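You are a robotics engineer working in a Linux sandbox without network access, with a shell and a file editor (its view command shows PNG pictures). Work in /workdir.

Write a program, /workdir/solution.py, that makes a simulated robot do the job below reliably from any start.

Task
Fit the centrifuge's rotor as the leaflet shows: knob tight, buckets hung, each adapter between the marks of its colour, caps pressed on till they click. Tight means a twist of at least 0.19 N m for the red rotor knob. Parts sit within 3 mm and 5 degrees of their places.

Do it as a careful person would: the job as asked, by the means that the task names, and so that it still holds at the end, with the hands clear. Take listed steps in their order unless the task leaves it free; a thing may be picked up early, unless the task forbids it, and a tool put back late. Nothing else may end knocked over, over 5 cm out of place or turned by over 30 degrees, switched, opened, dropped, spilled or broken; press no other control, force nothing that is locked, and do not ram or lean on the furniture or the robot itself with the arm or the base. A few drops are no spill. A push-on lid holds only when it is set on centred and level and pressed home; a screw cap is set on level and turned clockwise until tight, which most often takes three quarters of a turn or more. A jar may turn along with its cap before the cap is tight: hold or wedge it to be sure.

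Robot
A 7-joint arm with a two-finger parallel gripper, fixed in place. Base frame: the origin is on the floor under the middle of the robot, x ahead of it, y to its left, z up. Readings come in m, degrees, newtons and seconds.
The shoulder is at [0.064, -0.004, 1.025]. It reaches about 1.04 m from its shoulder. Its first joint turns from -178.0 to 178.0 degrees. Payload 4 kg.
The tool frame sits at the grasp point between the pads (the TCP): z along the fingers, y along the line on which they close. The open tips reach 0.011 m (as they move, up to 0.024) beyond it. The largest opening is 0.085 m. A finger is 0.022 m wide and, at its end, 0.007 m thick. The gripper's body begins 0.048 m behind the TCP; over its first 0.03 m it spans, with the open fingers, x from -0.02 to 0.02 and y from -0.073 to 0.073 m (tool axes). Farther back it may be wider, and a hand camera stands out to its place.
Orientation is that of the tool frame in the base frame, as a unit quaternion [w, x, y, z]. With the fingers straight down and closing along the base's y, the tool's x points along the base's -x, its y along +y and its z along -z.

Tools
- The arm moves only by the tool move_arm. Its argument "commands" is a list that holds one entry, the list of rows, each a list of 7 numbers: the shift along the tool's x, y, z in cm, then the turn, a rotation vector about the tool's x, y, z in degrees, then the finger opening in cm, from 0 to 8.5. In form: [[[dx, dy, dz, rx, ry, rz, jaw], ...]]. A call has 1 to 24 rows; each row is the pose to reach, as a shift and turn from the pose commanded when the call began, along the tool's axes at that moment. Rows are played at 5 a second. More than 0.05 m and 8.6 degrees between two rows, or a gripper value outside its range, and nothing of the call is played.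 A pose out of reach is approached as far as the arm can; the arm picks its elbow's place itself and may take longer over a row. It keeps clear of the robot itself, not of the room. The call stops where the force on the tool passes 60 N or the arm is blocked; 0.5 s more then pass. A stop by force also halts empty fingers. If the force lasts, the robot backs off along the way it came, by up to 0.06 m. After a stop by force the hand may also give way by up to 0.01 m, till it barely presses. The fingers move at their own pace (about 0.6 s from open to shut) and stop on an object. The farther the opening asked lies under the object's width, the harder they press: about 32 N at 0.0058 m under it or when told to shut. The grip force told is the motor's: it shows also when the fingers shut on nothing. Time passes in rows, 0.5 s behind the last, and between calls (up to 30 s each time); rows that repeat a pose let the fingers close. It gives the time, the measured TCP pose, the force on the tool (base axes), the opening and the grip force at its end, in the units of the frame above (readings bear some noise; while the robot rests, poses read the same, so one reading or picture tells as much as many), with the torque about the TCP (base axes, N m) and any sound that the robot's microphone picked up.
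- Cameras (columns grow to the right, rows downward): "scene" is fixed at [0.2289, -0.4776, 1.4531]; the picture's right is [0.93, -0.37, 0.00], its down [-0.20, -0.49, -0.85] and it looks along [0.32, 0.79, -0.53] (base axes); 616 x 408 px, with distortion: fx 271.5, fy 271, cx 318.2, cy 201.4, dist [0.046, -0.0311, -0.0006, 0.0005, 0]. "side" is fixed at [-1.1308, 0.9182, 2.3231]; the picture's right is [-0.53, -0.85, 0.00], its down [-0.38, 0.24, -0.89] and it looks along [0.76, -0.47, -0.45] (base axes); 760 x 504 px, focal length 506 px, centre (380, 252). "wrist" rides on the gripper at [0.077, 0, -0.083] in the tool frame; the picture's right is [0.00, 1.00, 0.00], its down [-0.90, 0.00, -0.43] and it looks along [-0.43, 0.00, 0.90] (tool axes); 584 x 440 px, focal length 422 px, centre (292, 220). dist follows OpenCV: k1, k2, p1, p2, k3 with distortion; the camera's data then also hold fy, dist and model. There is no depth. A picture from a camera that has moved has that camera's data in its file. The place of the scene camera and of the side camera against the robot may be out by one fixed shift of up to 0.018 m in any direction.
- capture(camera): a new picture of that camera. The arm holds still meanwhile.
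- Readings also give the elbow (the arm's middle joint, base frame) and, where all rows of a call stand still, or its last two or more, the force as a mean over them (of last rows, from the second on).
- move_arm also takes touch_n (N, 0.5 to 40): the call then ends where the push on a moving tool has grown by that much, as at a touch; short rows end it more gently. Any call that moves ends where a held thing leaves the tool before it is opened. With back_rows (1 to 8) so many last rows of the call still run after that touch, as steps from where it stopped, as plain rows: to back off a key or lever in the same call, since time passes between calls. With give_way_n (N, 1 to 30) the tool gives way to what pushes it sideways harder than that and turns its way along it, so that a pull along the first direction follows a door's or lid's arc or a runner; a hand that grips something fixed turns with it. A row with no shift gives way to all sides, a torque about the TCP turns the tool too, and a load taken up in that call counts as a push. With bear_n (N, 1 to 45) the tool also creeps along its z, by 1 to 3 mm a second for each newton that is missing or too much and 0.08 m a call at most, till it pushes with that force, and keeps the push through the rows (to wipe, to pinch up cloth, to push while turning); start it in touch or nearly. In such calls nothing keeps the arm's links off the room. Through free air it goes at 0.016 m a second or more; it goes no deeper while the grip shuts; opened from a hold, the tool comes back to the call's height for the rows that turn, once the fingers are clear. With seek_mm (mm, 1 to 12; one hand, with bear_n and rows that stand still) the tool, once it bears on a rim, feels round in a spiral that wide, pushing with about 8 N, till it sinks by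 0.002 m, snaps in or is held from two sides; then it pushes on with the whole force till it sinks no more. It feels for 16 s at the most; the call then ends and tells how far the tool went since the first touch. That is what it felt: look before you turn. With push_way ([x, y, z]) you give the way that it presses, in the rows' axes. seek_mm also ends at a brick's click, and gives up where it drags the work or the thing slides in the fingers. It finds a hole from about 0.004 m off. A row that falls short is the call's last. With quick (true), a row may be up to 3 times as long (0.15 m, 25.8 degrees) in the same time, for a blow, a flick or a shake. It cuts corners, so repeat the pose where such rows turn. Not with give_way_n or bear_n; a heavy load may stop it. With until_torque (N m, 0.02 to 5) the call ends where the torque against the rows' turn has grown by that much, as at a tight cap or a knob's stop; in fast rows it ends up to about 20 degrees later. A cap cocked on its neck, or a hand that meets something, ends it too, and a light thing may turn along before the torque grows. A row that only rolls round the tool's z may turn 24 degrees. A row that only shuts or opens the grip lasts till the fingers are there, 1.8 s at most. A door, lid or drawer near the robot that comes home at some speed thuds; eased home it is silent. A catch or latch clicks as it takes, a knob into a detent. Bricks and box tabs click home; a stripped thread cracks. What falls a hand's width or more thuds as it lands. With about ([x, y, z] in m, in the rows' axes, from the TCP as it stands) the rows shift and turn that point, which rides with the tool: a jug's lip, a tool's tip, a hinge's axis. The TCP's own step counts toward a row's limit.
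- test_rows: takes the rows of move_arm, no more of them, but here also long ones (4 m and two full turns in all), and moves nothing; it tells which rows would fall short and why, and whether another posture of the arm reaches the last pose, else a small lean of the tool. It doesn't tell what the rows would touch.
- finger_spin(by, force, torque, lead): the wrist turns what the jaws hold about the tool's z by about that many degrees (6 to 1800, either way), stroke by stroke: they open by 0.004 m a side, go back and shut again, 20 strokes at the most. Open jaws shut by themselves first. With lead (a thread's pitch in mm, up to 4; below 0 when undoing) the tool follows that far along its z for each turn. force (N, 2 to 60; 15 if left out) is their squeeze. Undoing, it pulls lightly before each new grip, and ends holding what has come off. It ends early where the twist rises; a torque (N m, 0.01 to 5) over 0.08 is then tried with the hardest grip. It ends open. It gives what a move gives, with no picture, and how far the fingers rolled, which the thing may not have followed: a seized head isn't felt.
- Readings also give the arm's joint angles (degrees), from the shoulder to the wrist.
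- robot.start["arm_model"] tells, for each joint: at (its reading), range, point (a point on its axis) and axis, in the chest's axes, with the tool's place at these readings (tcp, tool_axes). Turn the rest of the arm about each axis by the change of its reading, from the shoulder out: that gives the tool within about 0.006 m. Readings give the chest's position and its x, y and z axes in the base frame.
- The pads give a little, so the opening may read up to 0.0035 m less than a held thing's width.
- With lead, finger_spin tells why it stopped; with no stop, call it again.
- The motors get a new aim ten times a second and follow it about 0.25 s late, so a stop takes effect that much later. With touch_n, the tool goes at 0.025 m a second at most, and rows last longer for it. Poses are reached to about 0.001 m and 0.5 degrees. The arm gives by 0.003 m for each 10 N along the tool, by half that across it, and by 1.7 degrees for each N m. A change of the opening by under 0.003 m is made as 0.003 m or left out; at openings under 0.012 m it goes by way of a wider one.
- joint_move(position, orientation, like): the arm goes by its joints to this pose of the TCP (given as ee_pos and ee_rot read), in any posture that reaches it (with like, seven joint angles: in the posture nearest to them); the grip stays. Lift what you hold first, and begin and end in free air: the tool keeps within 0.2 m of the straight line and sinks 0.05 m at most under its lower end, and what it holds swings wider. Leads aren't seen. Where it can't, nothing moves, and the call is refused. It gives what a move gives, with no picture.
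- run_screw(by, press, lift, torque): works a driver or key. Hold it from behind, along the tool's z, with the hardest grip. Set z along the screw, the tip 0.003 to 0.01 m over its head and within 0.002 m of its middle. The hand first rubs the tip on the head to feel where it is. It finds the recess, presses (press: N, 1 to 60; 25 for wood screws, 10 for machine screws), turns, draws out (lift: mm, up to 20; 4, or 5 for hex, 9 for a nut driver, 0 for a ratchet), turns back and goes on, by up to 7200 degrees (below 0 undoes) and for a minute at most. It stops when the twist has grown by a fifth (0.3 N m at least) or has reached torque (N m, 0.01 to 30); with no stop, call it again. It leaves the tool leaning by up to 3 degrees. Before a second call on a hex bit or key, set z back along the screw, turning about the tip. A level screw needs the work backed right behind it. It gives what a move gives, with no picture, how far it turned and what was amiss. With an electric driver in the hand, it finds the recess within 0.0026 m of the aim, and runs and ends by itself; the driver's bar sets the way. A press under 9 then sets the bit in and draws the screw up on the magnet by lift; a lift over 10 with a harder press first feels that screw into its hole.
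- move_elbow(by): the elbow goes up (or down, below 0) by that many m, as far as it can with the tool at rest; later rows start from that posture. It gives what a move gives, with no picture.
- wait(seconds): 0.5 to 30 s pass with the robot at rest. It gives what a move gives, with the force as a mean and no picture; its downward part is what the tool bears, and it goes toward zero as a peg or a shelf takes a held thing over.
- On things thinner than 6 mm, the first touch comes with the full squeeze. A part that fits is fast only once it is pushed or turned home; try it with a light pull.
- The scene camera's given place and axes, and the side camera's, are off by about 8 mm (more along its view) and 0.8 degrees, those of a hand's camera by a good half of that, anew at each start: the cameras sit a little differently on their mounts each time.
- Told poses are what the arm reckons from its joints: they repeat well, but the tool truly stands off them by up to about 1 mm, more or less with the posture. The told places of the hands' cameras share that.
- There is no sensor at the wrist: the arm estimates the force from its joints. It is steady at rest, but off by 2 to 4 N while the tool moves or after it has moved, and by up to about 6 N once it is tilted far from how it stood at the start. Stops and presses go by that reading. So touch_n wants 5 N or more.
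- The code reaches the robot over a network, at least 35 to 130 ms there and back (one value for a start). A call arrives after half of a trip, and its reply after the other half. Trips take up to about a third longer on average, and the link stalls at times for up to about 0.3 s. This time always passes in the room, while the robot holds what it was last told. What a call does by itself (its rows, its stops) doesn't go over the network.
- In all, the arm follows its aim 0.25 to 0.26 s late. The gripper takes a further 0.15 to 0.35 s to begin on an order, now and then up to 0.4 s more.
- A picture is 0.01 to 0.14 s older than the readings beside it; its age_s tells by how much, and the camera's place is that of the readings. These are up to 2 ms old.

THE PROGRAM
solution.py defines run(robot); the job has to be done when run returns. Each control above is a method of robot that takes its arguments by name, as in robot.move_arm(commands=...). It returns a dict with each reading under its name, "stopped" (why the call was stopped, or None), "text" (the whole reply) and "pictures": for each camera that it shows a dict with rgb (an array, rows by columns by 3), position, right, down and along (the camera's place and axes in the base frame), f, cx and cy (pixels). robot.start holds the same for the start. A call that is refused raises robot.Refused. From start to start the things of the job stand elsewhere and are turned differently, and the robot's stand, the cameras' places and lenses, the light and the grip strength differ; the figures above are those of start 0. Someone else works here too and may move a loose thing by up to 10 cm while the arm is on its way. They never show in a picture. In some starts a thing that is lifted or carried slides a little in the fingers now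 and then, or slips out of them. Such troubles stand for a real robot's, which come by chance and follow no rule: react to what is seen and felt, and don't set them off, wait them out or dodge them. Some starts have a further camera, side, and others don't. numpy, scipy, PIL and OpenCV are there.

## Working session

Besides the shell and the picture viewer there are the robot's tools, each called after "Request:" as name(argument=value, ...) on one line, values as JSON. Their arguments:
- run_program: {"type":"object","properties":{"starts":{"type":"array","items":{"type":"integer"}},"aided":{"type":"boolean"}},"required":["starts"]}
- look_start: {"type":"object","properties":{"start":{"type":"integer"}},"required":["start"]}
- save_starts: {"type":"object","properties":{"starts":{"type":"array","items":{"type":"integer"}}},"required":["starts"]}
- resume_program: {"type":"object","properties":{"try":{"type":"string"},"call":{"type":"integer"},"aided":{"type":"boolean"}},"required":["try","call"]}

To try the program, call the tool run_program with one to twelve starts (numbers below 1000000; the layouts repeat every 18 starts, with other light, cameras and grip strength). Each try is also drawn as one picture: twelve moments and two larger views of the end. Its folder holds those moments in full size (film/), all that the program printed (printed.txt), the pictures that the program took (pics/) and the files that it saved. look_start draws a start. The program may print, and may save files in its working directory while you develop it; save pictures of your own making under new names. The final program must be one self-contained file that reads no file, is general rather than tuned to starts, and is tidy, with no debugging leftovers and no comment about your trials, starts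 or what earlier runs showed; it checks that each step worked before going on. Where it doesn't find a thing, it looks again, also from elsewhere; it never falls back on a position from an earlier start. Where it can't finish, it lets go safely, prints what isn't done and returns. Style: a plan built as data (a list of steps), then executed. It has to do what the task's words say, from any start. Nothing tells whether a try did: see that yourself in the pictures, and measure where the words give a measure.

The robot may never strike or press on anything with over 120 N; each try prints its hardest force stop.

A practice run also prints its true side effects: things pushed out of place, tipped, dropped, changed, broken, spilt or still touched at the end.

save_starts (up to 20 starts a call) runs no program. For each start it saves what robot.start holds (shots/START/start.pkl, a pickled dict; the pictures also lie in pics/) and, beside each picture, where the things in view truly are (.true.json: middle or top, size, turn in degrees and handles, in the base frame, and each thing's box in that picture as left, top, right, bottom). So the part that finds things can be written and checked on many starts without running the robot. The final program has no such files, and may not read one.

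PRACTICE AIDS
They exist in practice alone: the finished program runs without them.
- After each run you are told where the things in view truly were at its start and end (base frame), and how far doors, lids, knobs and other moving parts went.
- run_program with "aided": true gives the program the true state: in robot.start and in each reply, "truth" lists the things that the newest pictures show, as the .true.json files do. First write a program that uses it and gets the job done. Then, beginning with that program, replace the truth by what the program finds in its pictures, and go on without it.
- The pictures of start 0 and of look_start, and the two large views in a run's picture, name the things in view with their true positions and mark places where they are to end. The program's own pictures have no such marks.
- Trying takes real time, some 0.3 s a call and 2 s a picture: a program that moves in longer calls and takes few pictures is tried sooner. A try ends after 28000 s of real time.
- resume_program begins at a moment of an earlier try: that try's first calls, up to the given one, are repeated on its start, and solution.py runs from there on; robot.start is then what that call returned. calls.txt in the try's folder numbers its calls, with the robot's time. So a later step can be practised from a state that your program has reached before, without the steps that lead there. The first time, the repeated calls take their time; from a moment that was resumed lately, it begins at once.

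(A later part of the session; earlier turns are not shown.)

```bash
cd /workdir && cat src/80_job.py
```

```text
# ---------------------------------------------------------------- the work

# Where the camera hovers to see the bench, in the centrifuge's frame.
LOOKOUTS = ((0, 0.3), (0, -0.3), (0.12, 0.28), (0.1, -0.26), (-0.15, 0.25), (-0.15, -0.25),
            (-0.04, 0.5), (-0.06, -0.45), (-0.17, 0), (0.25, -0.33))
LEAST_TORQUE, SPIN_TORQUE, FIRM_TORQUE, THREAD_PITCH = 0.19, 0.3, 0.55, 1.25
HARDEST_PRESS = 54
PRESS_SLANT = 0.12          # under load the arm gives outwards by this share of what it gives upwards
TOLERANCE = 0.003
MOST_SEARCHES = 6


def looking_at(target, yaw, span, slant=0):
    """The tool pose from which the camera looks down at a point, its picture's top towards `yaw`."""
    camera = pose_of(target) @ turn("z", yaw - 90) @ turn("x", 180 - slant) @ shift(z=-span)
    return camera @ inv(CAMERA_ON_TOOL)


class Job:
    def __init__(self, robot, kinds):
        self.robot, self.arm, self.kinematics = robot, Arm(robot), Kinematics(robot.start)
        self.bracket, self.mount = inv(self.arm.pose) @ told_pose(robot.start["pictures"]["wrist"]), np.eye(4)
        self.kinds = kinds
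        self.scene = self.planner = None
        self.held = None            # the part in the fingers, with its pose in the tool frame
        self.way_out = None         # where the tool can go back to in a straight line
        self.clicked = set()
        self.lost_from_sight = []   # a part that is found again at one of these places is taken by feel
        self.in_doubt = False       # whether the bench has to be looked over again

    # ---- moving and looking

    def look(self):
        picture = self.robot.capture(camera="wrist")["pictures"]["wrist"]
        return View(picture, self.arm.opening, self.bracket, self.mount)

    def riders(self):
        """Points over the hand and over what it holds, in the tool frame."""
        points = hand_skin(round(self.arm.opening, 3))
        return np.vstack([points, self.held.skin]) if self.arm.holding else points

    def travel(self, tool):
        """Go through free air to a pose, around whatever is known to be in the way."""
        joints, self.way_out = self.kinematics.posture(tool), None
        if joints is None:
            raise NoWay("a pose is out of reach")
        while not self.swing_to(tool, joints):
            if not self.climb():
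                self.planner.refused.append(tool)
                raise NoWay("there is no free way to a pose")
        self.way_out = tool

    def swing_to(self, tool, joints):
        stops = self.planner.route(self.arm.joints, joints, self.riders())
        return (stops and all(self.arm.swing(self.kinematics.forward(stop)[0], stop) for stop in stops[:-1])
                and self.arm.swing(tool, joints))

    def climb(self):
        """Raise the hand a little out of a tight place; false if it is in the open or has no room to rise."""
        way = [raised(self.arm.aim, height) for height in np.linspace(0, 0.06, 7)]
        rooms = self.planner.room(way, self.riders())
        return (way[0][2, 3] < self.scene.bench + CARRY_HEIGHT + 0.1 and rooms.min() > min(rooms[0], 2 * TIGHT) - 0.001
                and self.arm.line(way[-1]))

    def look_from(self, tools):
        """Pictures from those of the poses that the arm gets to."""
        for tool in tools:
            if self.planner.reaches(tool) and self.planner.room([tool], hand_skin(FULL_OPENING))[0] > ROOMY:
                with suppress(NoWay):
                    self.travel(tool)
                    self.arm.open(FULL_OPENING)
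                    yield self.look()

    def above(self, ahead, left, span, yaw=0, slant=0):
        """The tool pose for looking at a point of the bench that is given in the centrifuge's frame."""
        centrifuge = self.scene.centrifuge
        return looking_at(carry(centrifuge, (ahead, left, 0)), heading(centrifuge[:3, 0]) + yaw, span, slant)

    def lookout(self, ahead, left):
        """The steepest pose within reach for looking over the bench around a point."""
        tools = [self.above(ahead, left, 0.5, yaw, slant) for slant in (0, -12, -25) for yaw in (0, 60, -60, 100)]
        return next(filter(self.planner.reaches, tools), tools[0])

    def locate(self):
        """Find the centrifuge and, from several views of it, how the camera truly sits on the hand."""
        self.arm.open(FULL_OPENING)
        for bearing in (30, 0, 60, -30, -60):
            tool = looking_at(self.kinematics.shoulder + 0.5 * turn("z", bearing)[:3, 0], bearing, 1.32)
            self.arm.swing(tool, self.kinematics.posture(tool))
            first = self.look()
            centrifuge = find_centrifuge([first])
            if centrifuge is not None:
                break
        else:
            raise Setback("the centrifuge was not found")
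        self.scene = Scene(centrifuge, self.kinds)
        self.planner = Planner(self.kinematics, self.scene)
        views = [first, *self.look_from([
            self.above(*LOOKOUTS[1], 0.5), self.above(-0.01, 0, 0.42, -80), self.above(0, 0.06, 0.33, -90, 25),
            self.above(-0.01, 0, 0.42), self.above(0, -0.06, 0.33, 90, 25), self.above(-0.01, 0, 0.42, 80),
            self.above(*LOOKOUTS[0], 0.5)])]
        fits = [fit_mount(views, spindle_outline, centrifuge @ shift(*offset))
                for offset in (np.zeros(3), *circle(0.015, 0, 4)[0])]
        mount, pose, share = max(fits, key=lambda fit: fit[2])
        LOG("   mount", vec(mount), [round(fit[2], 2) for fit in fits])
        if len(views) < 6 or share < 0.68:
            self.scene = self.planner = self.way_out = None
            raise Setback("the views of the spindle do not agree")
        self.mount, self.scene.centrifuge, self.scene.bench = mount, pose, pose[2, 3]
        return True

    def survey(self):
        """Find the leaflet, which the arm has to keep off, and the parts."""
        scene = self.scene
        tools = [self.above(0.22, 0.35, 0.58, yaw, slant) for yaw in (20, 40, 60) for slant in (-20, -30)]
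        for view in self.look_from(tools):
            scene.leaflet = find_leaflet(view, scene.centrifuge)
            if scene.leaflet is not None:
                break
        self.look_around(closely=False)
        for part in scene.loose:
            part.sure = tilt(part.pose) < 20
        places = [part.pose[:3, 3] for part in scene.loose if part.sure]
        scene.clear_spots = [(a + b) / 2 for a, b in combinations_with_replacement(places, 2)]
        self.in_doubt = len(places) < len(scene.loose)
        return bool(places)

    def look_around(self, closely=True):
        """Look over the bench, the near side first, from more and more places until every part is accounted for."""
        scene = self.scene
        side = np.sign(within(scene.centrifuge, self.arm.aim[:3, 3])[1])
        spots = sorted(LOOKOUTS, key=lambda spot: LOOKOUTS.index(spot) - 3 * (spot[1] * side > 0))
        for view in self.look_from(self.lookout(*spot) for spot in spots):
            scene.notice(view)
            for part in [part for part in scene.loose if closely and not part.sure]:
                self.examine(part)
            if not scene.missing():
                scene.vain_searches = 0
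                return
        scene.phantoms = []
        scene.vain_searches += 1

    def examine(self, part):
        """Settle from two sides whether a part is truly there, and how it lies."""
        scene, kind, bearing = self.scene, part.kind, self.kinematics.bearing(part.middle)
        along = heading(part.pose[:3, 2] + 0.01 * part.pose[:3, 0])
        spot = pose_of(np.r_[part.middle[:2], part.skin[:, 2].min()]) @ turn("z", along)
        poses = [spot @ turn("z", yaw) @ resting(kind, stance)
                 for yaw, stance in ((0, "upright"), (0, "inverted"), (0, "lying"), (180, "lying"))]
        end_on = bearing + wrapped(along - bearing, 180)
        yaws = [end_on, end_on + 180, end_on + 40, end_on - 40, bearing, bearing + 70, bearing - 70]
        tools = [looking_at(part.middle, yaw, span, slant)
                 for span in (0.3, 0.42) for slant in (38, 20, -20, 0, -35) for yaw in yaws]
        tools = (tool for tool in tools
                 if in_sight(part.skin, (tool @ CAMERA_ON_TOOL)[:3, 3], lambda at: scene.gap(at, part)).mean() > 0.7)
        views = [scene.sight(view, part) for view in islice(self.look_from(tools), 2)]
        part.sure, real = True, not scene.lenient
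        if views:
            fits = [settle(views, kind, settle(views, kind, pose)[0]) for pose in poses]
            LOG("   examine", kind, [(round(f[1], 2), round(evidence(views, outline_of(kind), f[0]))) for f in fits])
            if max(share for _, share in fits) < LEAST_AGREEMENT[kind] + 0.15:
                fits += propped_fits(views, part)
            part.pose, share = max(fits, key=lambda fit: evidence(views, outline_of(kind), fit[0]))
            LOG("   examined", round(share, 2), round(tilt(part.pose)))
            real = share > LEAST_AGREEMENT[kind] - 0.05
        if not real:
            scene.loose.remove(part)
            scene.phantoms.append(spot[:3, 3])

    def look_at_held(self):
        """Measure how the held part sits in the fingers; gives its pose in the base frame."""
        view, kind = self.scene.sight(self.look()), self.held.kind
        pads = view.tool @ shift(z=tip_reach(self.arm.opening) - PAD_DEPTH)
        expected = inv(pads) @ view.tool @ self.held.pose
        can_turn = kind == "rotor" or (kind == "bucket" and expected[2, 2] > -0.5)
        outline, spread = outline_of(kind), leeway((4, 1, 4), (1, 4, 4 * can_turn))
        fits = []
        for lean, slide in product((0, -10, 10, -22, 22, -35, 35, -50, 50), (0, 0.006, -0.004, 0.012)):
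            guess = pads @ shift(z=slide) @ turn("y", lean) @ expected
            for reaches in ((4, 3, 2, 1.5), (12, 8, 5, 3, 2, 1.5)):
                pose, share = fit_pose([view], outline, guess, spread, pads, reaches)
                moved = pose @ inv(expected)
                surprise = 0.6 * angle(moved, pads) + 1500 * distance(moved, pads)
                fits.append((evidence([view], outline, pose) - surprise, share, pose))
            _, share, pose = max(fits, key=lambda fit: fit[0])
            if share > 0.8 - 0.004 * abs(lean):
                break
        LOG("   share", round(share, 2))
        if share < LEAST_AGREEMENT[kind] - 0.1:
            raise Setback(f"the {kind} does not show properly in the fingers")
        self.held.pose = inv(view.tool) @ pose
        return pose

    def look_at_pins(self, guess):
        """Measure how far the held bucket has turned about its own axis; where no turn shows, try the guess."""
        view = self.scene.sight(self.look())
        pose = view.tool @ self.held.pose
        turned, contrast = pin_direction([view], pose)
        LOG("   pins", vec(inv(pose) @ turned), contrast)
        shows = contrast > 0.55 and 2 < angle(turned, pose) < 28
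        self.held.pose = inv(view.tool) @ (turned if shows else pose @ turn("z", guess))

    def inspect(self):
        """Measure the fitted parts from two places; gives those in view that are not where they belong."""
        fitted, amiss = self.scene.fitted, {}
        tools = [self.above(0, 0, span) @ shift(y=side) for span in (0.34, 0.38, 0.42) for side in (0.045, -0.045)]
        views = list(islice(self.look_from(tools), 2))
        if not views:
            raise NoWay("the camera cannot get over the rotor")
        for (kind, seat), part in fitted.items():
            if kind != "cap" and ("cap", seat) in fitted:
                continue
            sights, outline = [self.scene.sight(view, part) for view in views], outline_of(kind)
            spread = leeway(8, (0, 0, 3 * (kind == "rotor")))
            guesses = [raised(part.pose, rise) for rise in (0, 0.008, -0.008)]
            pose, share = max((fit_pose(sights, outline, guess, spread) for guess in guesses),
                              key=lambda fit: fit[1] - 15 * distance(fit[0], part.pose))
            rise = pose[2, 3] - part.pose[2, 3]
            LOG("   inspect", (kind, seat), round(share, 2), vec(inv(self.scene.centrifuge) @ pose))
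            if share > 0.35 and abs(rise) < TOLERANCE and distance(pose, part.pose) < 2 * TOLERANCE:
                part.pose = raised(pose, -rise)
            else:
                amiss[kind, seat] = Part(kind, pose, sure=share > LEAST_AGREEMENT[kind])
        return amiss

    # ---- taking and putting

    def come_down(self, grasp):
        """Bring the fingers down to a part, watching that it and its neighbours stay where they were."""
        arm, scene, part = self.arm, self.scene, grasp.part
        offset = grasp.tool[:3, 3] - part.middle
        shows_badly = any(norm(part.middle - place) < 0.006 for place in self.lost_from_sight)

        def watch():
            if shows_badly:
                return
            scene.notice(self.look())
            grasp.tool = pose_of(part.middle + offset, grasp.tool[:3, :3])
            if part not in scene.loose:
                self.lost_from_sight.append(part.middle)
                raise Setback(f"the {part.kind} is no longer seen where it was")
            if self.planner.room([grasp.tool], hand_skin(grasp.opening), part)[0] < 0:
                raise Setback(f"things have moved around the {part.kind}")

        self.travel(grasp.top)
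        arm.open(grasp.opening)
        watch()
        arm.line(grasp.lifted(0.04))
        watch()
        if not arm.feel(grasp.tool):
            raise Setback(f"the fingers met something on the way to the {part.kind}")
        watch()
        if distance(arm.aim, grasp.tool) > 0.002:
            arm.feel(grasp.tool)

    def take(self, grasp):
        """Grip a part and lift it."""
        arm, part = self.arm, grasp.part
        self.come_down(grasp)
        arm.shut()
        if not 2 * SHAPES[part.kind].radius - 0.005 < arm.opening < grip_width(part.kind) + 0.003:
            arm.open(grasp.opening)
            raise Setback(f"the fingers did not close on the {part.kind}")
        self.scene.loose.remove(part)
        self.held, arm.holding = Part(part.kind, inv(grasp.tool) @ part.pose), True
        height, slide = self.planner.inward(grasp)
        for corner in (grasp.lifted(height), slide @ grasp.lifted(height), slide @ grasp.top):
            if not arm.line(corner):
                raise Setback(f"the {part.kind} does not come away freely")
        self.look_at_held()

    def put(self, goal):
        """Carry the held part over a place and lower it by feel until a picture shows it down; gives it as seen."""
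        arm, held = self.arm, self.held
        self.travel(raised(goal.pose, self.planner.hover(goal.pose)) @ inv(held.pose))
        entry, arm.heard = raised(goal.pose, goal.way_in + 0.005), ""
        self.look_at_held()
        for guess in (5, -10, 15, -20, 10):
            if not self.planner.best_goal(held.kind, held.pose, [goal], least=0):
                raise Setback(f"the {held.kind} has shifted in the fingers")
            arm.line(entry @ inv(held.pose), 0.08)
            if norm((self.look_at_held() - entry)[:2, 3]) > 0.001:
                arm.line(entry @ inv(held.pose))
            arm.feel(raised(goal.pose, -0.006) @ inv(held.pose), 0.009 + goal.slack)
            miss = np.zeros(3) if "snap" in arm.heard else (self.look_at_held() - goal.pose)[:3, 3]
            if -TOLERANCE < miss[2] < goal.slack + TOLERANCE:
                return Part(held.kind, shift(*miss[:2]) @ goal.pose)
            if held.kind == "bucket":
                self.look_at_pins(guess)
            arm.line(raised(arm.aim, 0.004))
        raise Setback(f"the {held.kind} does not go down into its place")

    def square_rotor(self):
        """With a hung bucket still in the fingers, ease the rotor to the middle of the play that its key leaves."""
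        arm, scene = self.arm, self.scene
        rotor, idle = scene.fitted["rotor", None], arm.force
        for _ in range(6):
            pose, share = fit_pose([scene.sight(self.look(), rotor)], outline_of("rotor"), rotor.pose,
                                   leeway(0, (0, 0, 3)), reaches=(12, 8, 5, 3, 2))
            LOG("   square", round(share, 2), vec(inv(scene.centrifuge) @ pose))
            if share < 0.2:
                return
            motion = pose @ inv(rotor.pose)
            for part in scene.fitted.values():
                part.pose = motion @ part.pose
            skew = wrapped(heading(pose[:3, 0]) - heading(scene.centrifuge[:3, 0]), 90)
            if abs(skew) < 0.6 or norm((arm.force - idle)[:2]) > 12:
                return
            arm.line(pose @ turn("z", -np.clip(skew, -1.5, 1.5)) @ inv(pose) @ arm.aim, 0.005)

    def let_go(self):
        self.arm.open(grip_width(self.held.kind) + RELEASE)
        self.arm.line(raised(self.arm.aim, 0.045))
        self.way_out = None

    def put_aside(self):
        """Put the held part on a roomy spot of the bench, upright if the grip allows it."""
        part = Part(self.held.kind, self.arm.aim @ self.held.pose)
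        for goals in self.planner.places_aside(part):
            if goal := self.planner.best_goal(part.kind, self.held.pose, goals):
                self.scene.loose.append(self.put(goal))
                return self.let_go()
        raise Setback(f"there is no room to put the {part.kind} down")

    def move_aside(self, grasp):
        self.take(grasp)
        self.put_aside()

    def lay_down(self):
        """Lower the held part onto the bench by feel alone."""
        part = Part(self.held.kind, self.arm.aim @ self.held.pose)
        spot = self.planner.bench_places(part, "upright")[0].pose[:3, 3]
        tool = pose_of(spot) @ turn("z", self.kinematics.bearing(spot)) @ turn("x", 180)
        self.travel(raised(tool, 0.16))
        self.arm.feel(raised(tool, tip_reach(0)))
        self.let_go()

    def drag(self, touch, slide):
        """Draw a part along the bench under the shut fingers."""
        arm = self.arm
        self.come_down(touch)
        arm.feel(raised(touch.tool, -0.006))
        pressing = raised(arm.aim, -0.002)
        arm.line(pressing, 0.02)
        self.way_out, self.in_doubt = slide @ touch.top, True
        arm.line(slide @ pressing, 0.03)
        arm.line(raised(arm.aim, 0.01), 0.03)
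        touch.part.pose = slide @ touch.part.pose

    def swing_lid(self, degrees):
        """Take the lid by its handle and ease it to this angle."""
        arm, scene = self.arm, self.scene

        def on_handle(lid):
            bar = pose_of(carry(scene.centrifuge @ lid_pose(lid), HANDLE_BAR), scene.centrifuge[:3, :3])
            return bar @ turn("y", np.interp(lid, (LID_LOW, LID_OPEN), (160, 120))) @ turn("z", 90) @ shift(z=-0.01)

        self.travel(on_handle(scene.lid) @ shift(z=-0.06))
        arm.open(0.025)
        if not arm.feel(on_handle(scene.lid)):
            raise Setback("the fingers did not get round the lid's handle")
        arm.shut()
        for lid in np.linspace(scene.lid, degrees, 6)[1:]:
            if arm.opening < 0.006 or not arm.follow([on_handle(a) for a in np.linspace(scene.lid, lid + 1, 12)]):
                break
            scene.lid = lid
        arm.open(0.025)
        self.way_out = arm.aim @ shift(z=-0.06)
        arm.line(self.way_out)
        if scene.lid != degrees:
            raise Setback("the lid did not follow the hand")

    def free_up(self, parts):
        """Bring one of these parts, none of which can go straight to its place, into a handier pose."""
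        scene, planner = self.scene, self.planner
        for part in parts:
            if grasp := planner.regrip(part):
                return self.move_aside(grasp)
        for part in parts:
            near = [other for other in scene.loose if other is not part and other.gap(part.skin).min() < 0.07]
            if near and planner.supposing(loose=[other for other in scene.loose if other not in near]).regrip(part):
                for other in sorted(near, key=lambda other: other.gap(part.middle)):
                    if grasp := planner.regrip(other):
                        return self.move_aside(grasp)
        for part in parts:
            if np.ptp(part.skin[:, 2]) < 0.06 and (drag := planner.drag(part)):
                return self.drag(*drag)
        for part in parts:
            if grasp := planner.supposing(lid=LID_LOW).regrip(part):
                self.swing_lid(LID_LOW)
                return self.move_aside(grasp)
        raise Setback("the part cannot be got at" if parts else "the part was not found")

    # ---- the steps

    def places_for(self, kind):
        """The free places in the centrifuge for a part of this kind, in every turn that leaves it alike."""
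        centrifuge, fitted = self.scene.centrifuge, self.scene.fitted
        if kind == "rotor":
            goals = [Goal(centrifuge @ shift(z=SHOULDER) @ turn("z", 90), STUD_TOP - SHOULDER)]
        elif kind == "knob":
            goals = [Goal(centrifuge @ shift(z=STUD_TOP - 0.004), 0.004)]
        else:
            goals = []
            for seat, colour in enumerate(SEAT_COLOURS):
                notches = fitted["rotor", None].pose @ turn("z", 90 * seat) @ shift(NOTCH_RADIUS)
                near_lid = 100 * within(centrifuge, notches[:3, 3])[0]
                if (kind, seat) in fitted:
                    continue
                if kind == "bucket":
                    foot = NOTCH_FLOOR + PIN_RADIUS - PIN_HEIGHT
                    goals.append(Goal(raised(notches, foot), ARM_TOP - foot, 0.001, near_lid, seat))
                    continue
                mouth = pose_of(carry(fitted["bucket", seat].pose, UP * SHAPES["bucket"].height))
                if kind == "cap":
                    goals.append(Goal(raised(mouth, -0.005), 0.019, 0.0, near_lid, seat))
                elif SHAPES[kind].colour == colour:
                    goals.append(Goal(raised(mouth, -0.072), 0.072, 0.002, near_lid, seat))
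        yaws = range(0, 360, 180 if kind in ("rotor", "bucket") else 20)
        return [replace(goal, pose=goal.pose @ turn("z", yaw)) for goal in goals for yaw in yaws]

    def fit(self, kind):
        """Put one part of this kind in its place; false if one first had to be made handier."""
        scene, planner, goals = self.scene, self.planner, self.places_for(kind)
        parts = [part for part in scene.loose if part.kind == kind]
        if not parts and scene.vain_searches >= MOST_SEARCHES:
            scene.wanted[kind] -= 1
            raise Impasse(f"the {kind} is nowhere to be seen on the bench")
        grasps = [planner.transfer(part, goals) for part in parts if tilt(part.pose) < 20]
        if not any(grasps):
            self.free_up(parts)
            return False
        self.take(max(filter(None, grasps), key=lambda grasp: grasp.merit - 40 * scene.edgewards(grasp.part)))
        goal = planner.best_goal(kind, self.held.pose, goals) or planner.best_goal(kind, self.held.pose, goals, least=0)
        if goal is None:
            raise Setback(f"the {kind} has shifted in the fingers")
        self.put(goal)
        key, snapped = (kind, goal.seat), "snap" in self.arm.heard
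        scene.fitted[key] = Part(kind, goal.pose)
        if kind == "bucket":
            with suppress(Setback):
                self.square_rotor()
        self.let_go()
        if stray := self.inspect().get(key):
            del scene.fitted[key]
            scene.loose += [stray] * stray.sure
            raise Setback(f"the {kind} does not sit in its place")
        scene.wanted[kind] -= 1
        if kind == "cap" and snapped:
            self.clicked.add(goal.seat)
        return True

    def tighten(self):
        """Screw the knob down, then wring it with the hardest grip and feel how hard it resists."""
        arm, knob, centrifuge = self.arm, self.scene.fitted["knob", None], self.scene.centrifuge
        tool = raised(centrifuge, knob.pose[2, 3] - self.scene.bench) @ grip_on("knob", 180, 0)
        self.travel(raised(tool, 0.04))
        arm.open(grip_width("knob") + 0.016)
        arm.feel(tool)
        for _ in range(9):
            if arm.spin(360, SPIN_TORQUE, THREAD_PITCH):
                break
        idle, twists = arm.twist, []
        arm.shut()
        for degrees in [1] * 4 + [2] * 14:
            arm.follow([arm.aim @ turn("z", degrees)] * 3)
            twists.append(arm.twist)
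            if arm.twist - idle > FIRM_TORQUE:
                break
        arm.open(grip_width("knob") + 0.016)
        torque = np.mean(sorted(twists)[-2:]) - (idle + arm.twist) / 2
        LOG("   twist", idle, twists, arm.twist, torque)
        arm.line(raised(arm.aim, 0.05))
        knob.pose = centrifuge @ shift(z=SHOULDER + SHAPES["rotor"].height)
        if self.inspect() or torque < LEAST_TORQUE + 0.08:
            raise Setback("the knob is not tight")
        print(f"The knob resists with about {torque:.2f} N m.")
        return True

    def press(self, seat):
        """Press a cap down with the shut fingers until it clicks."""
        if seat in self.clicked:
            return True
        arm, fitted = self.arm, self.scene.fitted
        if ("cap", seat) not in fitted:
            raise Impasse("there is no cap on this bucket")
        top = carry(fitted["cap", seat].pose, UP * SHAPES["cap"].height)
        notches = fitted["rotor", None].pose @ turn("z", 90 * seat) @ shift(NOTCH_RADIUS)
        spot = raised(notches, top[2] - notches[2, 3] + tip_reach(0))
        tools = [spot @ turn("z", yaw) @ turn("x", 180) for yaw in range(0, 360, 15)]
        rooms = self.planner.room([raised(tool, 0.004) for tool in tools], hand_skin(0.0))
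        tool = max(zip(tools, rooms), key=lambda choice: self.planner.merit(*choice))[0]
        arm.shut()
        self.travel(raised(tool, 0.02))
        arm.heard, idle = "", arm.force
        arm.line(tool, 0.03)
        outward = turn("z", self.kinematics.bearing(top))[:3, 0]
        for depth in np.arange(0.005, 0.045, 0.002):
            steady = arm.line(shift(*(-UP - PRESS_SLANT * outward) * depth) @ tool, 0.01)
            if "snap" in arm.heard or not steady or (arm.force - idle)[2] > HARDEST_PRESS:
                break
        LOG("   press", seat, round(depth, 3), (arm.force - idle).round(1), vec(inv(tool) @ arm.pose))
        arm.line(tool, 0.03)
        arm.line(self.way_out)
        if "snap" not in arm.heard:
            self.inspect()
            raise Setback("the cap did not click")
        return True

    def check(self):
        """See that everything still sits in its place."""
        if amiss := self.inspect():
            raise Setback("out of place: " + ", ".join(kind for kind, _ in amiss))
        return True

    def withdraw(self):
        """Take the hand up and away from the work."""
        if self.scene:
            self.travel(self.lookout(-0.1, 0))
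        return True

    def regroup(self):
        """Get the hand clear and empty, the lid open and, if in doubt, a fresh view of the bench."""
        if self.way_out is not None and distance(self.arm.aim, self.way_out) > 0.001:
            self.arm.line(self.way_out)
        if self.arm.holding:
            with suppress(Setback):
                self.put_aside()
        if self.arm.holding:
            self.lay_down()
        if self.scene and self.scene.lid != LID_OPEN:
            self.swing_lid(LID_OPEN)
        if self.scene and self.in_doubt and +self.scene.wanted:
            self.look_around()
        self.in_doubt = False
```

```bash
cd /workdir && cat src/90_plan.py; cat dev/strip.py; cat dev/build.sh dev/final.sh
```

```text
# ---------------------------------------------------------------- the plan

@dataclass(frozen=True)
class Step:
    title: str
    action: callable        # a method of Job; it gives true once the step is seen to be done
    arguments: tuple = ()
    attempts: int = 3
    vital: bool = True      # whether the later steps build on it


def fitting(title, kind, vital=True):
    return Step(title, Job.fit, (kind,), attempts=14, vital=vital)


PLAN = [
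    Step("find the centrifuge", Job.locate),
    Step("find the parts", Job.survey),
    fitting("set the rotor on the spindle", "rotor"),
    fitting("set the knob on the stud", "knob"),
    Step("tighten the knob", Job.tighten),
    *[fitting(f"hang bucket {number}", "bucket") for number in (1, 2, 3, 4)],
    *[fitting(f"put {colour} adapter {number} between the {colour} marks", f"{colour} adapter")
      for colour in ("blue", "yellow") for number in (1, 2)],
    *[fitting(f"set cap {number} on", "cap", vital=False) for number in (1, 2, 3, 4)],
    *[Step(f"press cap {seat + 1} till it clicks", Job.press, (seat,), vital=False) for seat in range(4)],
    Step("check that every part sits in its place", Job.check),
]
LAST_STEP = Step("take the hand clear", Job.withdraw)


def carry_out(job, step):
    for _ in range(step.attempts):
        try:
            job.regroup()
            LOG("STEP", step.title)
            if step.action(job, *step.arguments):
                return True
        except Impasse as trouble:
            print(f"{step.title}: {trouble}")
            break
        except Exception as trouble:    # whatever it was, the next attempt begins with an empty hand and a fresh look
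            print(f"{step.title}: {trouble}")
            job.in_doubt = True
    return False


def run(robot):
    job = Job(robot, [step.arguments[0] for step in PLAN if step.action is Job.fit])
    undone = []
    for step in PLAN:
        if any(earlier.vital for earlier in undone) or not carry_out(job, step):
            undone.append(step)
    job.in_doubt = False
    if not carry_out(job, LAST_STEP):
        undone.append(LAST_STEP)
    print("Not done: " + "; ".join(step.title for step in undone) if undone else "The rotor is fitted.")
"""strip.py RUN from to [cols] : contact sheet of a try's pictures"""
import sys,glob
from PIL import Image, ImageDraw
fs=[f for f in sorted(glob.glob('/workdir/runs/%s/pics/*_wrist.png'%sys.argv[1])) if int(sys.argv[2])<=int(f.split('/')[-1].split('_')[0])<=int(sys.argv[3])]
c=int(sys.argv[4]) if len(sys.argv)>4 else 8; w=1752//c; h=w*440//584
S=Image.new('RGB',(c*w,-(-len(fs)//c)*h))
for i,f in enumerate(fs):
    im=Image.open(f).convert('RGB').resize((w,h)); ImageDraw.Draw(im).text((2,2),f.split('/')[-1][:3],fill='red'); S.paste(im,(i%c*w,i//c*h))
S.save('/workdir/v/a.png')
#!/bin/bash
cd /workdir; cat src/*.py dev/trace.py "$@" > solution.py; python -m pyflakes solution.py 2>/dev/null | head; python -c "compile(open('solution.py').read(),'s','exec')"; wc -l solution.py
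#!/bin/bash
cd /workdir; cat src/*.py | grep -v '^ *LOG(' > solution.py
python -m pyflakes solution.py 2>/dev/null; python -c "compile(open('solution.py').read(),'s','exec')"
grep -n "LOG\|vec(\|pickle\|open(\"" solution.py | grep -v rotvec; awk 'length>120{print FILENAME": "FNR" too long"}' solution.py; wc -l solution.py
```

```bash
cd /workdir && cat src/00_head.py src/10_geometry.py src/20_hand.py src/25_arm.py src/30_vision.py
```

```text
"""Fit a swing-out rotor into a centrifuge: rotor, knob, buckets, adapters, caps.

Things are found with the wrist camera, by fitting the edges of their known shapes. PLAN, at the end, lists the
steps. Each is checked by sight, feel or sound and, if it went wrong, attempted again after a fresh look.
"""

from collections import Counter
from contextlib import suppress
from copy import copy
from dataclasses import dataclass, replace
from functools import lru_cache
from itertools import combinations_with_replacement, islice, product

import cv2
import numpy as np
from numpy.linalg import inv, norm
from scipy.spatial.transform import Rotation


# ---------------------------------------------------------------- geometry
# A pose is a 4 x 4 matrix. Lengths are in metres, angles in degrees.

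UP = np.array([0.0, 0.0, 1.0])


def pose_of(position=(0, 0, 0), axes=np.eye(3)):
    pose = np.eye(4)
    pose[:3, :3], pose[:3, 3] = axes, position
    return pose


def shift(x=0.0, y=0.0, z=0.0):
    return pose_of((x, y, z))


def turn(axis, degrees):
    return pose_of(axes=Rotation.from_euler(axis, degrees, degrees=True).as_matrix())


def raised(pose, height):
    return shift(z=height) @ pose


def carry(pose, points):
    """Points given in the frame `pose`, expressed in its parent frame."""
    return np.asarray(points) @ pose[:3, :3].T + pose[:3, 3]


def within(pose, points):
    """Points given in the parent frame, expressed in the frame `pose`."""
    return (np.asarray(points) - pose[:3, 3]) @ pose[:3, :3]


def nudged(pose, step):
    """The pose after a shift and a turn (radians) along its own axes."""
    return pose @ pose_of(step[:3], Rotation.from_rotvec(step[3:]).as_matrix())


def between(a, b, share):
    spin = Rotation.from_matrix(a[:3, :3].T @ b[:3, :3]).as_rotvec()
    return nudged(a, share * np.r_[within(a, b[:3, 3]), spin])


def distance(a, b):
    return norm(a[:3, 3] - b[:3, 3])


def angle(a, b):
    return np.degrees(Rotation.from_matrix(a[:3, :3].T @ b[:3, :3]).magnitude())


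def heading(vector):
    return np.degrees(np.arctan2(vector[1], vector[0]))


def tilt(pose):
    return np.degrees(np.arccos(np.clip(pose[2, 2], -1, 1)))


def wrapped(degrees, period=360):
    return (degrees + period / 2) % period - period / 2


def circle(radius, height, count=48):
    """Points of a level circle and its anticlockwise direction at each."""
    a = np.arange(count) * 2 * np.pi / count
    outward = np.c_[np.cos(a), np.sin(a), np.zeros(count)]
    return outward * radius + UP * height, np.cross(UP, outward)


def rectangle(middle, half_x, half_y, count=6, share=0.7):
    """Points on the sides of a level rectangle and its anticlockwise direction at each."""
    outward = np.repeat(circle(1, 0, 4)[0], count, axis=0)
    along = np.cross(UP, outward)
    spread = np.tile(np.linspace(-share, share, count), 4)[:, None]
    return middle + (outward + spread * along) * [half_x, half_y, 0], along


def box_gap(points, low, high):
    """Signed distance of points from a box."""
    beyond = np.array([np.maximum(a - x, x - b) for x, a, b in zip(np.moveaxis(points, -1, 0), low, high)])
    return norm(np.maximum(beyond, 0), axis=0) + np.minimum(beyond.max(axis=0), 0)


def cylinder_gap(points, radius, low, high):
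    """Signed distance of points from a cylinder about the z axis."""
    flat = np.stack([np.hypot(points[..., 0], points[..., 1]), points[..., 2]], axis=-1)
    return box_gap(flat, (-radius, low), (radius, high))


def box_corners(low, high):
    return np.array(list(product(*zip(low, high))))


def box_skin(low, high, spacing):
    """Points spread over the faces of a box."""
    ticks = [np.linspace(a, b, int(np.ceil((b - a) / spacing)) + 1) for a, b in zip(low, high)]
    grid = np.stack(np.meshgrid(*ticks), axis=-1).reshape(-1, 3)
    return grid[box_gap(grid, low, high) > -1e-6]


# ---------------------------------------------------------------- the hand

FULL_OPENING = 0.085
CAMERA_ON_TOOL = shift(0.0769, 0.0002, -0.0826) @ turn("y", -25.5) @ turn("z", 90)


def tip_reach(opening):
    """How far the finger tips stand beyond the TCP at this opening."""
    link = 0.05715
    return 0.024 - link + np.sqrt(link ** 2 - (opening / 2 - 0.0055) ** 2)


def finger_boxes(opening):
    """Pads, finger backs and knuckles as boxes in the tool frame."""
    tip, half = tip_reach(opening), opening / 2
    boxes = []
    for width, inner, outer, back, front in ((0.011, 0.0, 0.007, 0.0375, 0.0),
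                                             (0.010, 0.007, 0.0135, 0.040, 0.006),
                                             (0.020, 0.0, 0.030, 0.075, 0.040)):
        for side in (1, -1):
            near, far = sorted((side * (half + inner), side * (half + outer)))
            boxes.append(((-width, near, tip - back), (width, far, tip - front)))
    return boxes


@lru_cache
def hand_skin(opening):
    """Points spread over the fingers, the gripper's body and the cameras on it, in the tool frame."""
    body = (((-0.020, -0.068, -0.103), (0.020, 0.068, -0.050)),
            ((-0.056, -0.017, -0.120), (-0.033, 0.017, -0.084)),
            ((0.035, -0.021, -0.115), (0.100, 0.021, -0.078)),
            ((0.000, -0.045, -0.170), (0.082, 0.045, -0.135)))
    return np.vstack([box_skin(*box, 0.008) for box in finger_boxes(opening)[:4]]
                     + [box_skin(*box, 0.015) for box in (*finger_boxes(opening)[4:], *body)]
                     + [circle(0.040, z, 20)[0] for z in np.arange(-0.145, -0.1, 0.014)])


# ---------------------------------------------------------------- the arm

WRIST = -0.31 * UP          # in the tool frame
EASY_STRETCH, FULL_STRETCH = 0.715, 0.735
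MAST_BEARING = 92           # beyond this angle of the first joint the elbow nears the robot's mast


class Setback(Exception):
    """A step went wrong in a way that a fresh look and another attempt may mend."""


class NoWay(Setback):
    """The arm cannot get to a pose."""


class Impasse(Exception):
    """A step cannot be done, however often it is attempted."""


class Kinematics:
    """The arm's geometry, from the model that the robot gives."""

    def __init__(self, start):
        model = start["arm_model"]
        chest = pose_of(start["chest position"], np.transpose(start["chest axes"]))
        self.zero, self.limits = np.array(model["at"]), np.array(model["range"])
        self.points, self.axes = carry(chest, model["point"]), np.array(model["axis"]) @ chest[:3, :3].T
        self.tool = chest @ pose_of(model["tcp"], np.transpose(model["tool_axes"]))
        self.shoulder = self.points[0] * [1, 1, 0]

    def forward(self, joints):
        """The tool's pose, and a point and the direction of each joint's axis."""
        motion, points, axes = np.eye(4), [], []
        spins = Rotation.from_rotvec(self.axes * np.radians(joints - self.zero)[:, None]).as_matrix()
        for point, axis, spin in zip(self.points, self.axes, spins):
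            points.append(carry(motion, point))
            axes.append(motion[:3, :3] @ axis)
            motion = motion @ pose_of(point - spin @ point, spin)
        return motion @ self.tool, np.array(points), np.array(axes)

    def bearing(self, point):
        return heading(point - self.shoulder)

    def stretch(self, tool):
        return norm(carry(tool, WRIST) - self.points[1])

    def eased(self, tool):
        """The pose, leaning towards the robot as much as it takes to be within easy reach."""
        pivot = pose_of(tool[:3, 3]) @ turn("z", self.bearing(tool[:3, 3]))
        leaning = (pivot @ turn("y", -lean) @ inv(pivot) @ tool for lean in range(0, 30, 2))
        return next((pose for pose in leaning if self.stretch(pose) < EASY_STRETCH), tool)

    def posture(self, tool):
        """Elbow-up joint angles that reach this pose with room to spare, or None."""
        bearing = self.bearing(carry(tool, WRIST))
        joints = np.array([bearing, 35, 0, 80, 0, 65, heading(tool[:3, 1]) - bearing + 90])
        used = [0, 1, 3, 4, 5, 6]
        for _ in range(25):
            now, points, axes = self.forward(joints)
            error = np.r_[(tool - now)[:3, 3], 0.3 * Rotation.from_matrix(tool[:3, :3] @ now[:3, :3].T).as_rotvec()]
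            if norm(error) < 2e-4:
                joints = wrapped(joints)
                inside = np.all((joints > self.limits[:, 0] + 5) & (joints < self.limits[:, 1] - 5))
                return joints if inside and joints[0] < MAST_BEARING and joints[3] > 14 and joints[5] > 12 else None
            jacobian = np.r_[np.cross(axes, now[:3, 3] - points).T, 0.3 * axes.T][:, used]
            step = np.linalg.solve(jacobian.T @ jacobian + 1e-5 * np.eye(6), jacobian.T @ error)
            joints[used] += np.degrees(step) * min(1, 0.4 / abs(step).max())
        return None

    def links(self, joints):
        """Points along the middle of the forearm and the wrist."""
        tool, points, _ = self.forward(joints)
        return np.vstack([np.linspace(points[3], points[5], 12), np.linspace(points[5], carry(tool, -0.17 * UP), 8)])


class Arm:
    """Moves the tool to poses in the base frame and keeps the latest readings."""

    def __init__(self, robot):
        self.robot, self.reading = robot, robot.start
        self.aim, self.jaw, self.holding = self.pose, min(self.opening, FULL_OPENING), False
        self.heard = ""

    @property
    def pose(self):
        return pose_of(self.reading["ee_pos"], Rotation.from_quat(np.roll(self.reading["ee_rot"], -1)).as_matrix())

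    @property
    def opening(self):
        return self.reading["grip_width"]

    @property
    def joints(self):
        return np.array(self.reading["joint angles"])

    @property
    def force(self):
        return np.array(self.reading["force"])

    @property
    def twist(self):
        return self.reading["moment"][2]

    def note(self, reading, aim):
        """Take in a reply; true if the call ran to its end and the tool is on its aim."""
        self.reading = reading
        self.heard += str(reading.get("heard") or "")
        give = 0.004 + 0.001 * norm(self.force)
        arrived = not reading["stopped"] and distance(self.pose, aim) < give and angle(self.pose, aim) < 500 * give
        self.aim = aim if arrived else self.pose
        if self.holding and (self.opening < 0.01 or "left the tool" in str(reading["stopped"])):
            self.holding = False
            raise Setback("the part slipped out of the fingers")
        return arrived

    def follow(self, poses, **options):
        """Play the poses as rows; false if the arm stopped short."""
        for first in range(0, len(poses), 24):
            batch = poses[first:first + 24]
            steps = [inv(self.aim) @ pose for pose in batch]
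            rows = [np.r_[100 * step[:3, 3], Rotation.from_matrix(step[:3, :3]).as_rotvec(degrees=True),
                          100 * self.jaw].tolist() for step in steps]
            if not self.note(self.robot.move_arm(commands=[rows], **options), batch[-1]):
                return False
        return True

    def line(self, goal, speed=0.12, **options):
        """Go straight to a pose; false if the arm stopped short."""
        rows = int(max(distance(self.aim, goal) * 5 / speed, angle(self.aim, goal) / 6)) + 1
        return self.follow([between(self.aim, goal, (row + 1) / rows) for row in range(rows)], **options)

    def feel(self, goal, slack=0.002, force=7):
        """Go gently towards a pose; false if something stops the tool more than `slack` short of it."""
        for _ in range(3):
            start = self.aim
            if self.line(goal, 0.025, touch_n=force) or distance(self.aim, goal) < slack:
                return True
            if distance(self.aim, start) < 0.002:
                break
        return False

    def swing(self, goal, joints):
        """Go by the joints to a pose, in the given posture; false if the robot refuses."""
        orientation = np.roll(Rotation.from_matrix(goal[:3, :3]).as_quat(), 1)
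        try:
            reading = self.robot.joint_move(position=goal[:3, 3].tolist(), orientation=orientation.tolist(),
                                            like=joints.tolist())
        except self.robot.Refused:
            return False
        if not self.note(reading, goal):
            raise Setback("the arm was stopped on its way")
        return True

    def spin(self, degrees, torque, pitch):
        """Screw down what stands between the fingers; true once it resists with this torque."""
        self.reading = self.robot.finger_spin(by=degrees, force=20, torque=torque, lead=pitch)
        self.aim, self.jaw = self.pose, self.opening
        return "torque" in str(self.reading["stopped"])

    def open(self, width):
        if abs(width - self.jaw) > 0.001:
            self.holding, self.jaw = False, min(width, FULL_OPENING)
            self.follow([self.aim])

    def shut(self):
        self.open(0.0)


# ---------------------------------------------------------------- pictures and edge fitting

# colour: (weights of red, green and blue that bring it out, hue in degrees, hue tolerance, least saturation)
COLOURS = {
    "red": ((1.0, -1.2, 0.2), 352, 16, 0.45),
    "yellow": ((0.5, 0.5, -1.0), 53, 18, 0.42),
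    "green": ((-0.8, 1.0, -0.2), 146, 20, 0.38),
    "blue": ((-1.0, 0.0, 1.0), 217, 16, 0.62),
}


@dataclass
class Edge:
    """Points of an edge and its direction at each; `shade` is stronger on the left of it."""
    points: np.ndarray
    along: np.ndarray
    shade: str
    faintest: float = 2.5       # the least step in the shade that counts as this edge


def told_pose(picture):
    axes = np.c_[picture["right"], picture["down"], picture["along"]]
    return pose_of(picture["position"], Rotation.from_matrix(axes).as_matrix())


class View:
    """One picture of the wrist camera, which is told to sit at `bracket` on the tool and is off that by `mount`."""

    def __init__(self, picture, opening, bracket, mount):
        self.rgb = cv2.GaussianBlur(np.asarray(picture["rgb"], np.float32), (0, 0), 0.7)
        self.told = told_pose(picture)
        self.camera, self.tool = self.told @ mount, self.told @ inv(bracket)
        self.focal = picture["f"]
        self.centre = np.array([picture["cx"], picture["cy"]]) - 0.5
        light = self.rgb.mean(axis=2)
        self.shades = {"light": light, "dark": -light, "either": light}
        for colour, (weights, *_) in COLOURS.items():
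            self.shades[colour] = self.rgb @ np.float32(weights)
        self.free, self.gap = np.zeros(self.rgb.shape[:2], np.uint8), None
        self.free[4:-4, 4:-4] = 1
        for box in finger_boxes(opening):
            self.cover(carry(self.tool, box_corners(*box)))

    def among(self, gap):
        """A copy that knows what hides what; `gap` gives the distance of points from the things around."""
        other = copy(self)
        other.free, other.gap = self.free.copy(), gap
        return other

    @property
    def eye(self):
        return self.camera[:3, 3]

    def project(self, points):
        local = within(self.camera, points)
        return local[..., :2] / np.maximum(local[..., 2:], 0.01) * self.focal + self.centre

    def on_level(self, pixels, height):
        """Where the rays through these pixels meet a level plane."""
        flat = (np.asarray(pixels) - self.centre) / self.focal
        rays = np.concatenate([flat, np.ones_like(flat[..., :1])], axis=-1) @ self.camera[:3, :3].T
        return self.eye + rays * (height - self.eye[2]) / np.minimum(rays[..., 2:], -0.05)

    def cover(self, points, margin=2):
        """Leave out the part of the picture that a convex body hides."""
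        hull = cv2.convexHull(np.round(self.project(points)).astype(np.int32))
        cv2.fillConvexPoly(self.free, hull, 0)
        cv2.polylines(self.free, [hull], True, 0, 2 * margin)

    def shows(self, points):
        shown = sample(self.free, self.project(points), cv2.INTER_NEAREST) > 0
        if self.gap and points.ndim == 2:
            shown &= in_sight(points, self.eye, self.gap)
        return shown

    def mask(self, colour):
        _, hue, tolerance, saturation = COLOURS[colour]
        h, s, v = cv2.split(cv2.cvtColor(self.rgb, cv2.COLOR_RGB2HSV))
        return ((abs(wrapped(h - hue)) < tolerance) & (s > saturation) & (s * v > 12)).astype(np.uint8)


def in_sight(points, eye, gap):
    """Which points have nothing between them and the eye."""
    rays = (eye - points) / norm(eye - points, axis=1, keepdims=True)
    lengths = np.geomspace(0.032, norm(eye - points[0]) + 0.03, 48) - 0.03
    return gap(points + rays * lengths[:, None, None]).min(axis=0) > 0


def sample(image, pixels, method=cv2.INTER_LINEAR):
    grid = np.float32(pixels).reshape(-1, pixels.shape[-2], 2)
    return cv2.remap(image, grid, None, method).reshape(pixels.shape[:-1])


def match_edges(view, pose, edges, reach):
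    """Seek the edges of a body at `pose` within `reach` pixels.

    For each edge point in view this gives the point, the pixels that it moves across its edge
    per metre along the base axes, and how far off the edge was seen (NaN if it was not).
    """
    steps = np.arange(-reach - 0.75, reach + 0.8, 0.25)
    rows = [np.zeros((0, 7))]
    for edge in edges:
        points = carry(pose, edge.points)
        shown = view.shows(points) if len(points) else []
        if not np.any(shown):
            continue
        points, along = points[shown], edge.along[shown] @ pose[:3, :3].T
        pixels = view.project(points)
        motion = (view.project(points[:, None] + 1e-5 * np.eye(3)) - pixels[:, None]) / 1e-5
        across = np.einsum("ni,nij->nj", along, motion)[:, ::-1] * [-1, 1]
        across /= norm(across, axis=1, keepdims=True) + 1e-12
        profile = sample(view.shades[edge.shade], pixels[:, None] + across[:, None] * steps[:, None])
        drop = profile[:, :-4] - profile[:, 4:]
        if edge.shade == "either":
            drop = abs(drop)
        each, best = np.arange(len(points)), drop[:, 1:-1].argmax(axis=1) + 1
        before, peak, after = (drop[each, best + k] for k in (-1, 0, 1))
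        offset = steps[best + 2] + 0.125 * (before - after) / np.minimum(before - 2 * peak + after, -1e-6)
        offset[(peak < edge.faintest) | (peak < before) | (peak < after)] = np.nan
        rows.append(np.c_[points, np.einsum("nij,nj->ni", motion, across), offset])
    rows = np.vstack(rows)
    return rows[:, :3], rows[:, 3:6], rows[:, 6]


def sensitivity(pose, points, gain):
    """Pixels of edge motion for each of the six ways of nudging `pose`."""
    return np.c_[gain @ pose[:3, :3], np.cross(points - pose[:3, 3], gain) @ pose[:3, :3]]


def robust_step(jacobian, offsets, so_far, spread, scale):
    """Least squares step that ignores stray edges and keeps the unknowns within about `spread`."""
    seen = np.isfinite(offsets)
    jacobian, offsets = jacobian[seen] * spread, offsets[seen]
    step, weights = np.zeros(len(spread)), np.ones(len(offsets))
    for _ in range(6):
        weighted = jacobian.T * weights
        step = np.linalg.solve(weighted @ jacobian + np.eye(len(spread)), weighted @ offsets - so_far / spread)
        weights = 1 / (1 + ((offsets - jacobian @ step) / scale) ** 2)
    return step * spread


def leeway(millimetres, degrees):
    """How far a pose may be off, along and about its own three axes."""
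    return np.r_[np.broadcast_to(millimetres, 3) / 1000, np.radians(np.broadcast_to(degrees, 3))] + 1e-7


def agreement(views, outline, pose):
    """The share of a body's edges that the views show where `pose` puts them."""
    shares = []
    for view in views:
        edges = outline(view, pose)
        offsets = match_edges(view, pose, edges, 2)[2]
        shares.append((np.sum(abs(offsets) < 1), max(len(offsets), 0.45 * sum(len(e.points) for e in edges))))
    return np.divide(*np.sum(shares, axis=0))


def evidence(views, outline, pose):
    """By how many the edge points that speak for a pose outnumber those that speak against it."""
    offsets = np.concatenate([match_edges(view, pose, outline(view, pose), 2)[2] for view in views])
    return np.sum(2 / (1 + np.nan_to_num(offsets, nan=3) ** 2) - 1)


def fit_pose(views, outline, guess, spread, pivot=None, reaches=(6, 4, 2, 1.5)):
    """Fit the edges given by `outline(view, pose)` to the views; gives the pose and its agreement.

    `spread` is the leeway along and about the axes of `pivot`, by default the body's own frame.
    """
    pivot = guess if pivot is None else pivot
    total, pose = np.zeros(6), guess
    for reach in reaches:
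        matches = [match_edges(view, pose, outline(view, pose), reach) for view in views]
        points, gain, offsets = (np.concatenate(column) for column in zip(*matches))
        total += robust_step(sensitivity(nudged(pivot, total), points, gain), offsets, total, spread, reach / 4)
        pose = nudged(pivot, total) @ inv(pivot) @ guess
    return pose, agreement(views, outline, pose)


def fit_mount(views, outline, guess):
    """From views of one fixed body, find how the camera truly sits on the hand, the body's pose and the agreement."""
    spread = np.concatenate([leeway(5, 0.6), leeway(20, (0, 0, 5))] + [leeway(0.3, 0.04)] * len(views))
    total = np.zeros(len(spread))
    for reach in (28, 20, 14, 10, 20, 14, 10, 7, 4, 2.5, 2.5, 2.5):
        pose, blocks, offsets = nudged(guess, total[6:12]), [], []
        for index, view in enumerate(views):
            own = slice(12 + 6 * index, 18 + 6 * index)
            view.camera = nudged(view.told, total[:6] + total[own])
            points, gain, offset = match_edges(view, pose, outline(view, pose), reach)
            block = np.zeros((len(points), len(spread)))
            block[:, :6] = block[:, own] = -sensitivity(view.camera, points, gain)
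            block[:, 6:12] = sensitivity(pose, points, gain)
            blocks.append(block)
            offsets.append(offset)
        total += robust_step(np.vstack(blocks), np.concatenate(offsets), total, spread, reach / 4)
    return nudged(np.eye(4), total[:6]), nudged(guess, total[6:12]), agreement(views, outline, pose)


def plan_view(view, image, middle, half, cell):
    """The image redrawn from above on the level of `middle`; also where it is valid, and each cell's place."""
    ticks = np.arange(-half, half + cell / 2, cell)
    places = middle + np.stack([*np.meshgrid(ticks, ticks), np.zeros((len(ticks),) * 2)], axis=-1)
    pixels = view.project(places)
    return sample(image, pixels), np.float32(sample(view.free, pixels, cv2.INTER_NEAREST)), places


def stencil_mean(image, valid, stencil):
    """Mean of the image over a stencil laid around each cell; NaN where most of the stencil is out of view."""
    total, count = (cv2.filter2D(layer, -1, np.float32(stencil / stencil.sum()), borderType=cv2.BORDER_CONSTANT)
                    for layer in (image * valid, valid))
    return np.where(count > 0.5, total / np.maximum(count, 0.5), np.nan)


def ring_mean(image, valid, inner, outer):
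    ticks = np.arange(-int(outer), int(outer) + 1)
    radius = np.hypot(*np.meshgrid(ticks, ticks))
    return stencil_mean(image, valid, (radius >= inner) & (radius <= outer))


def peaks(score, places, least, apart, most):
    """The places of the highest scores, no two of them nearer than `apart`."""
    score = np.nan_to_num(score, nan=-np.inf)
    for _ in range(most):
        best = np.unravel_index(score.argmax(), score.shape)
        if score[best] < least:
            return
        yield places[best]
        score[norm(places - places[best], axis=-1) < apart] = -np.inf
```

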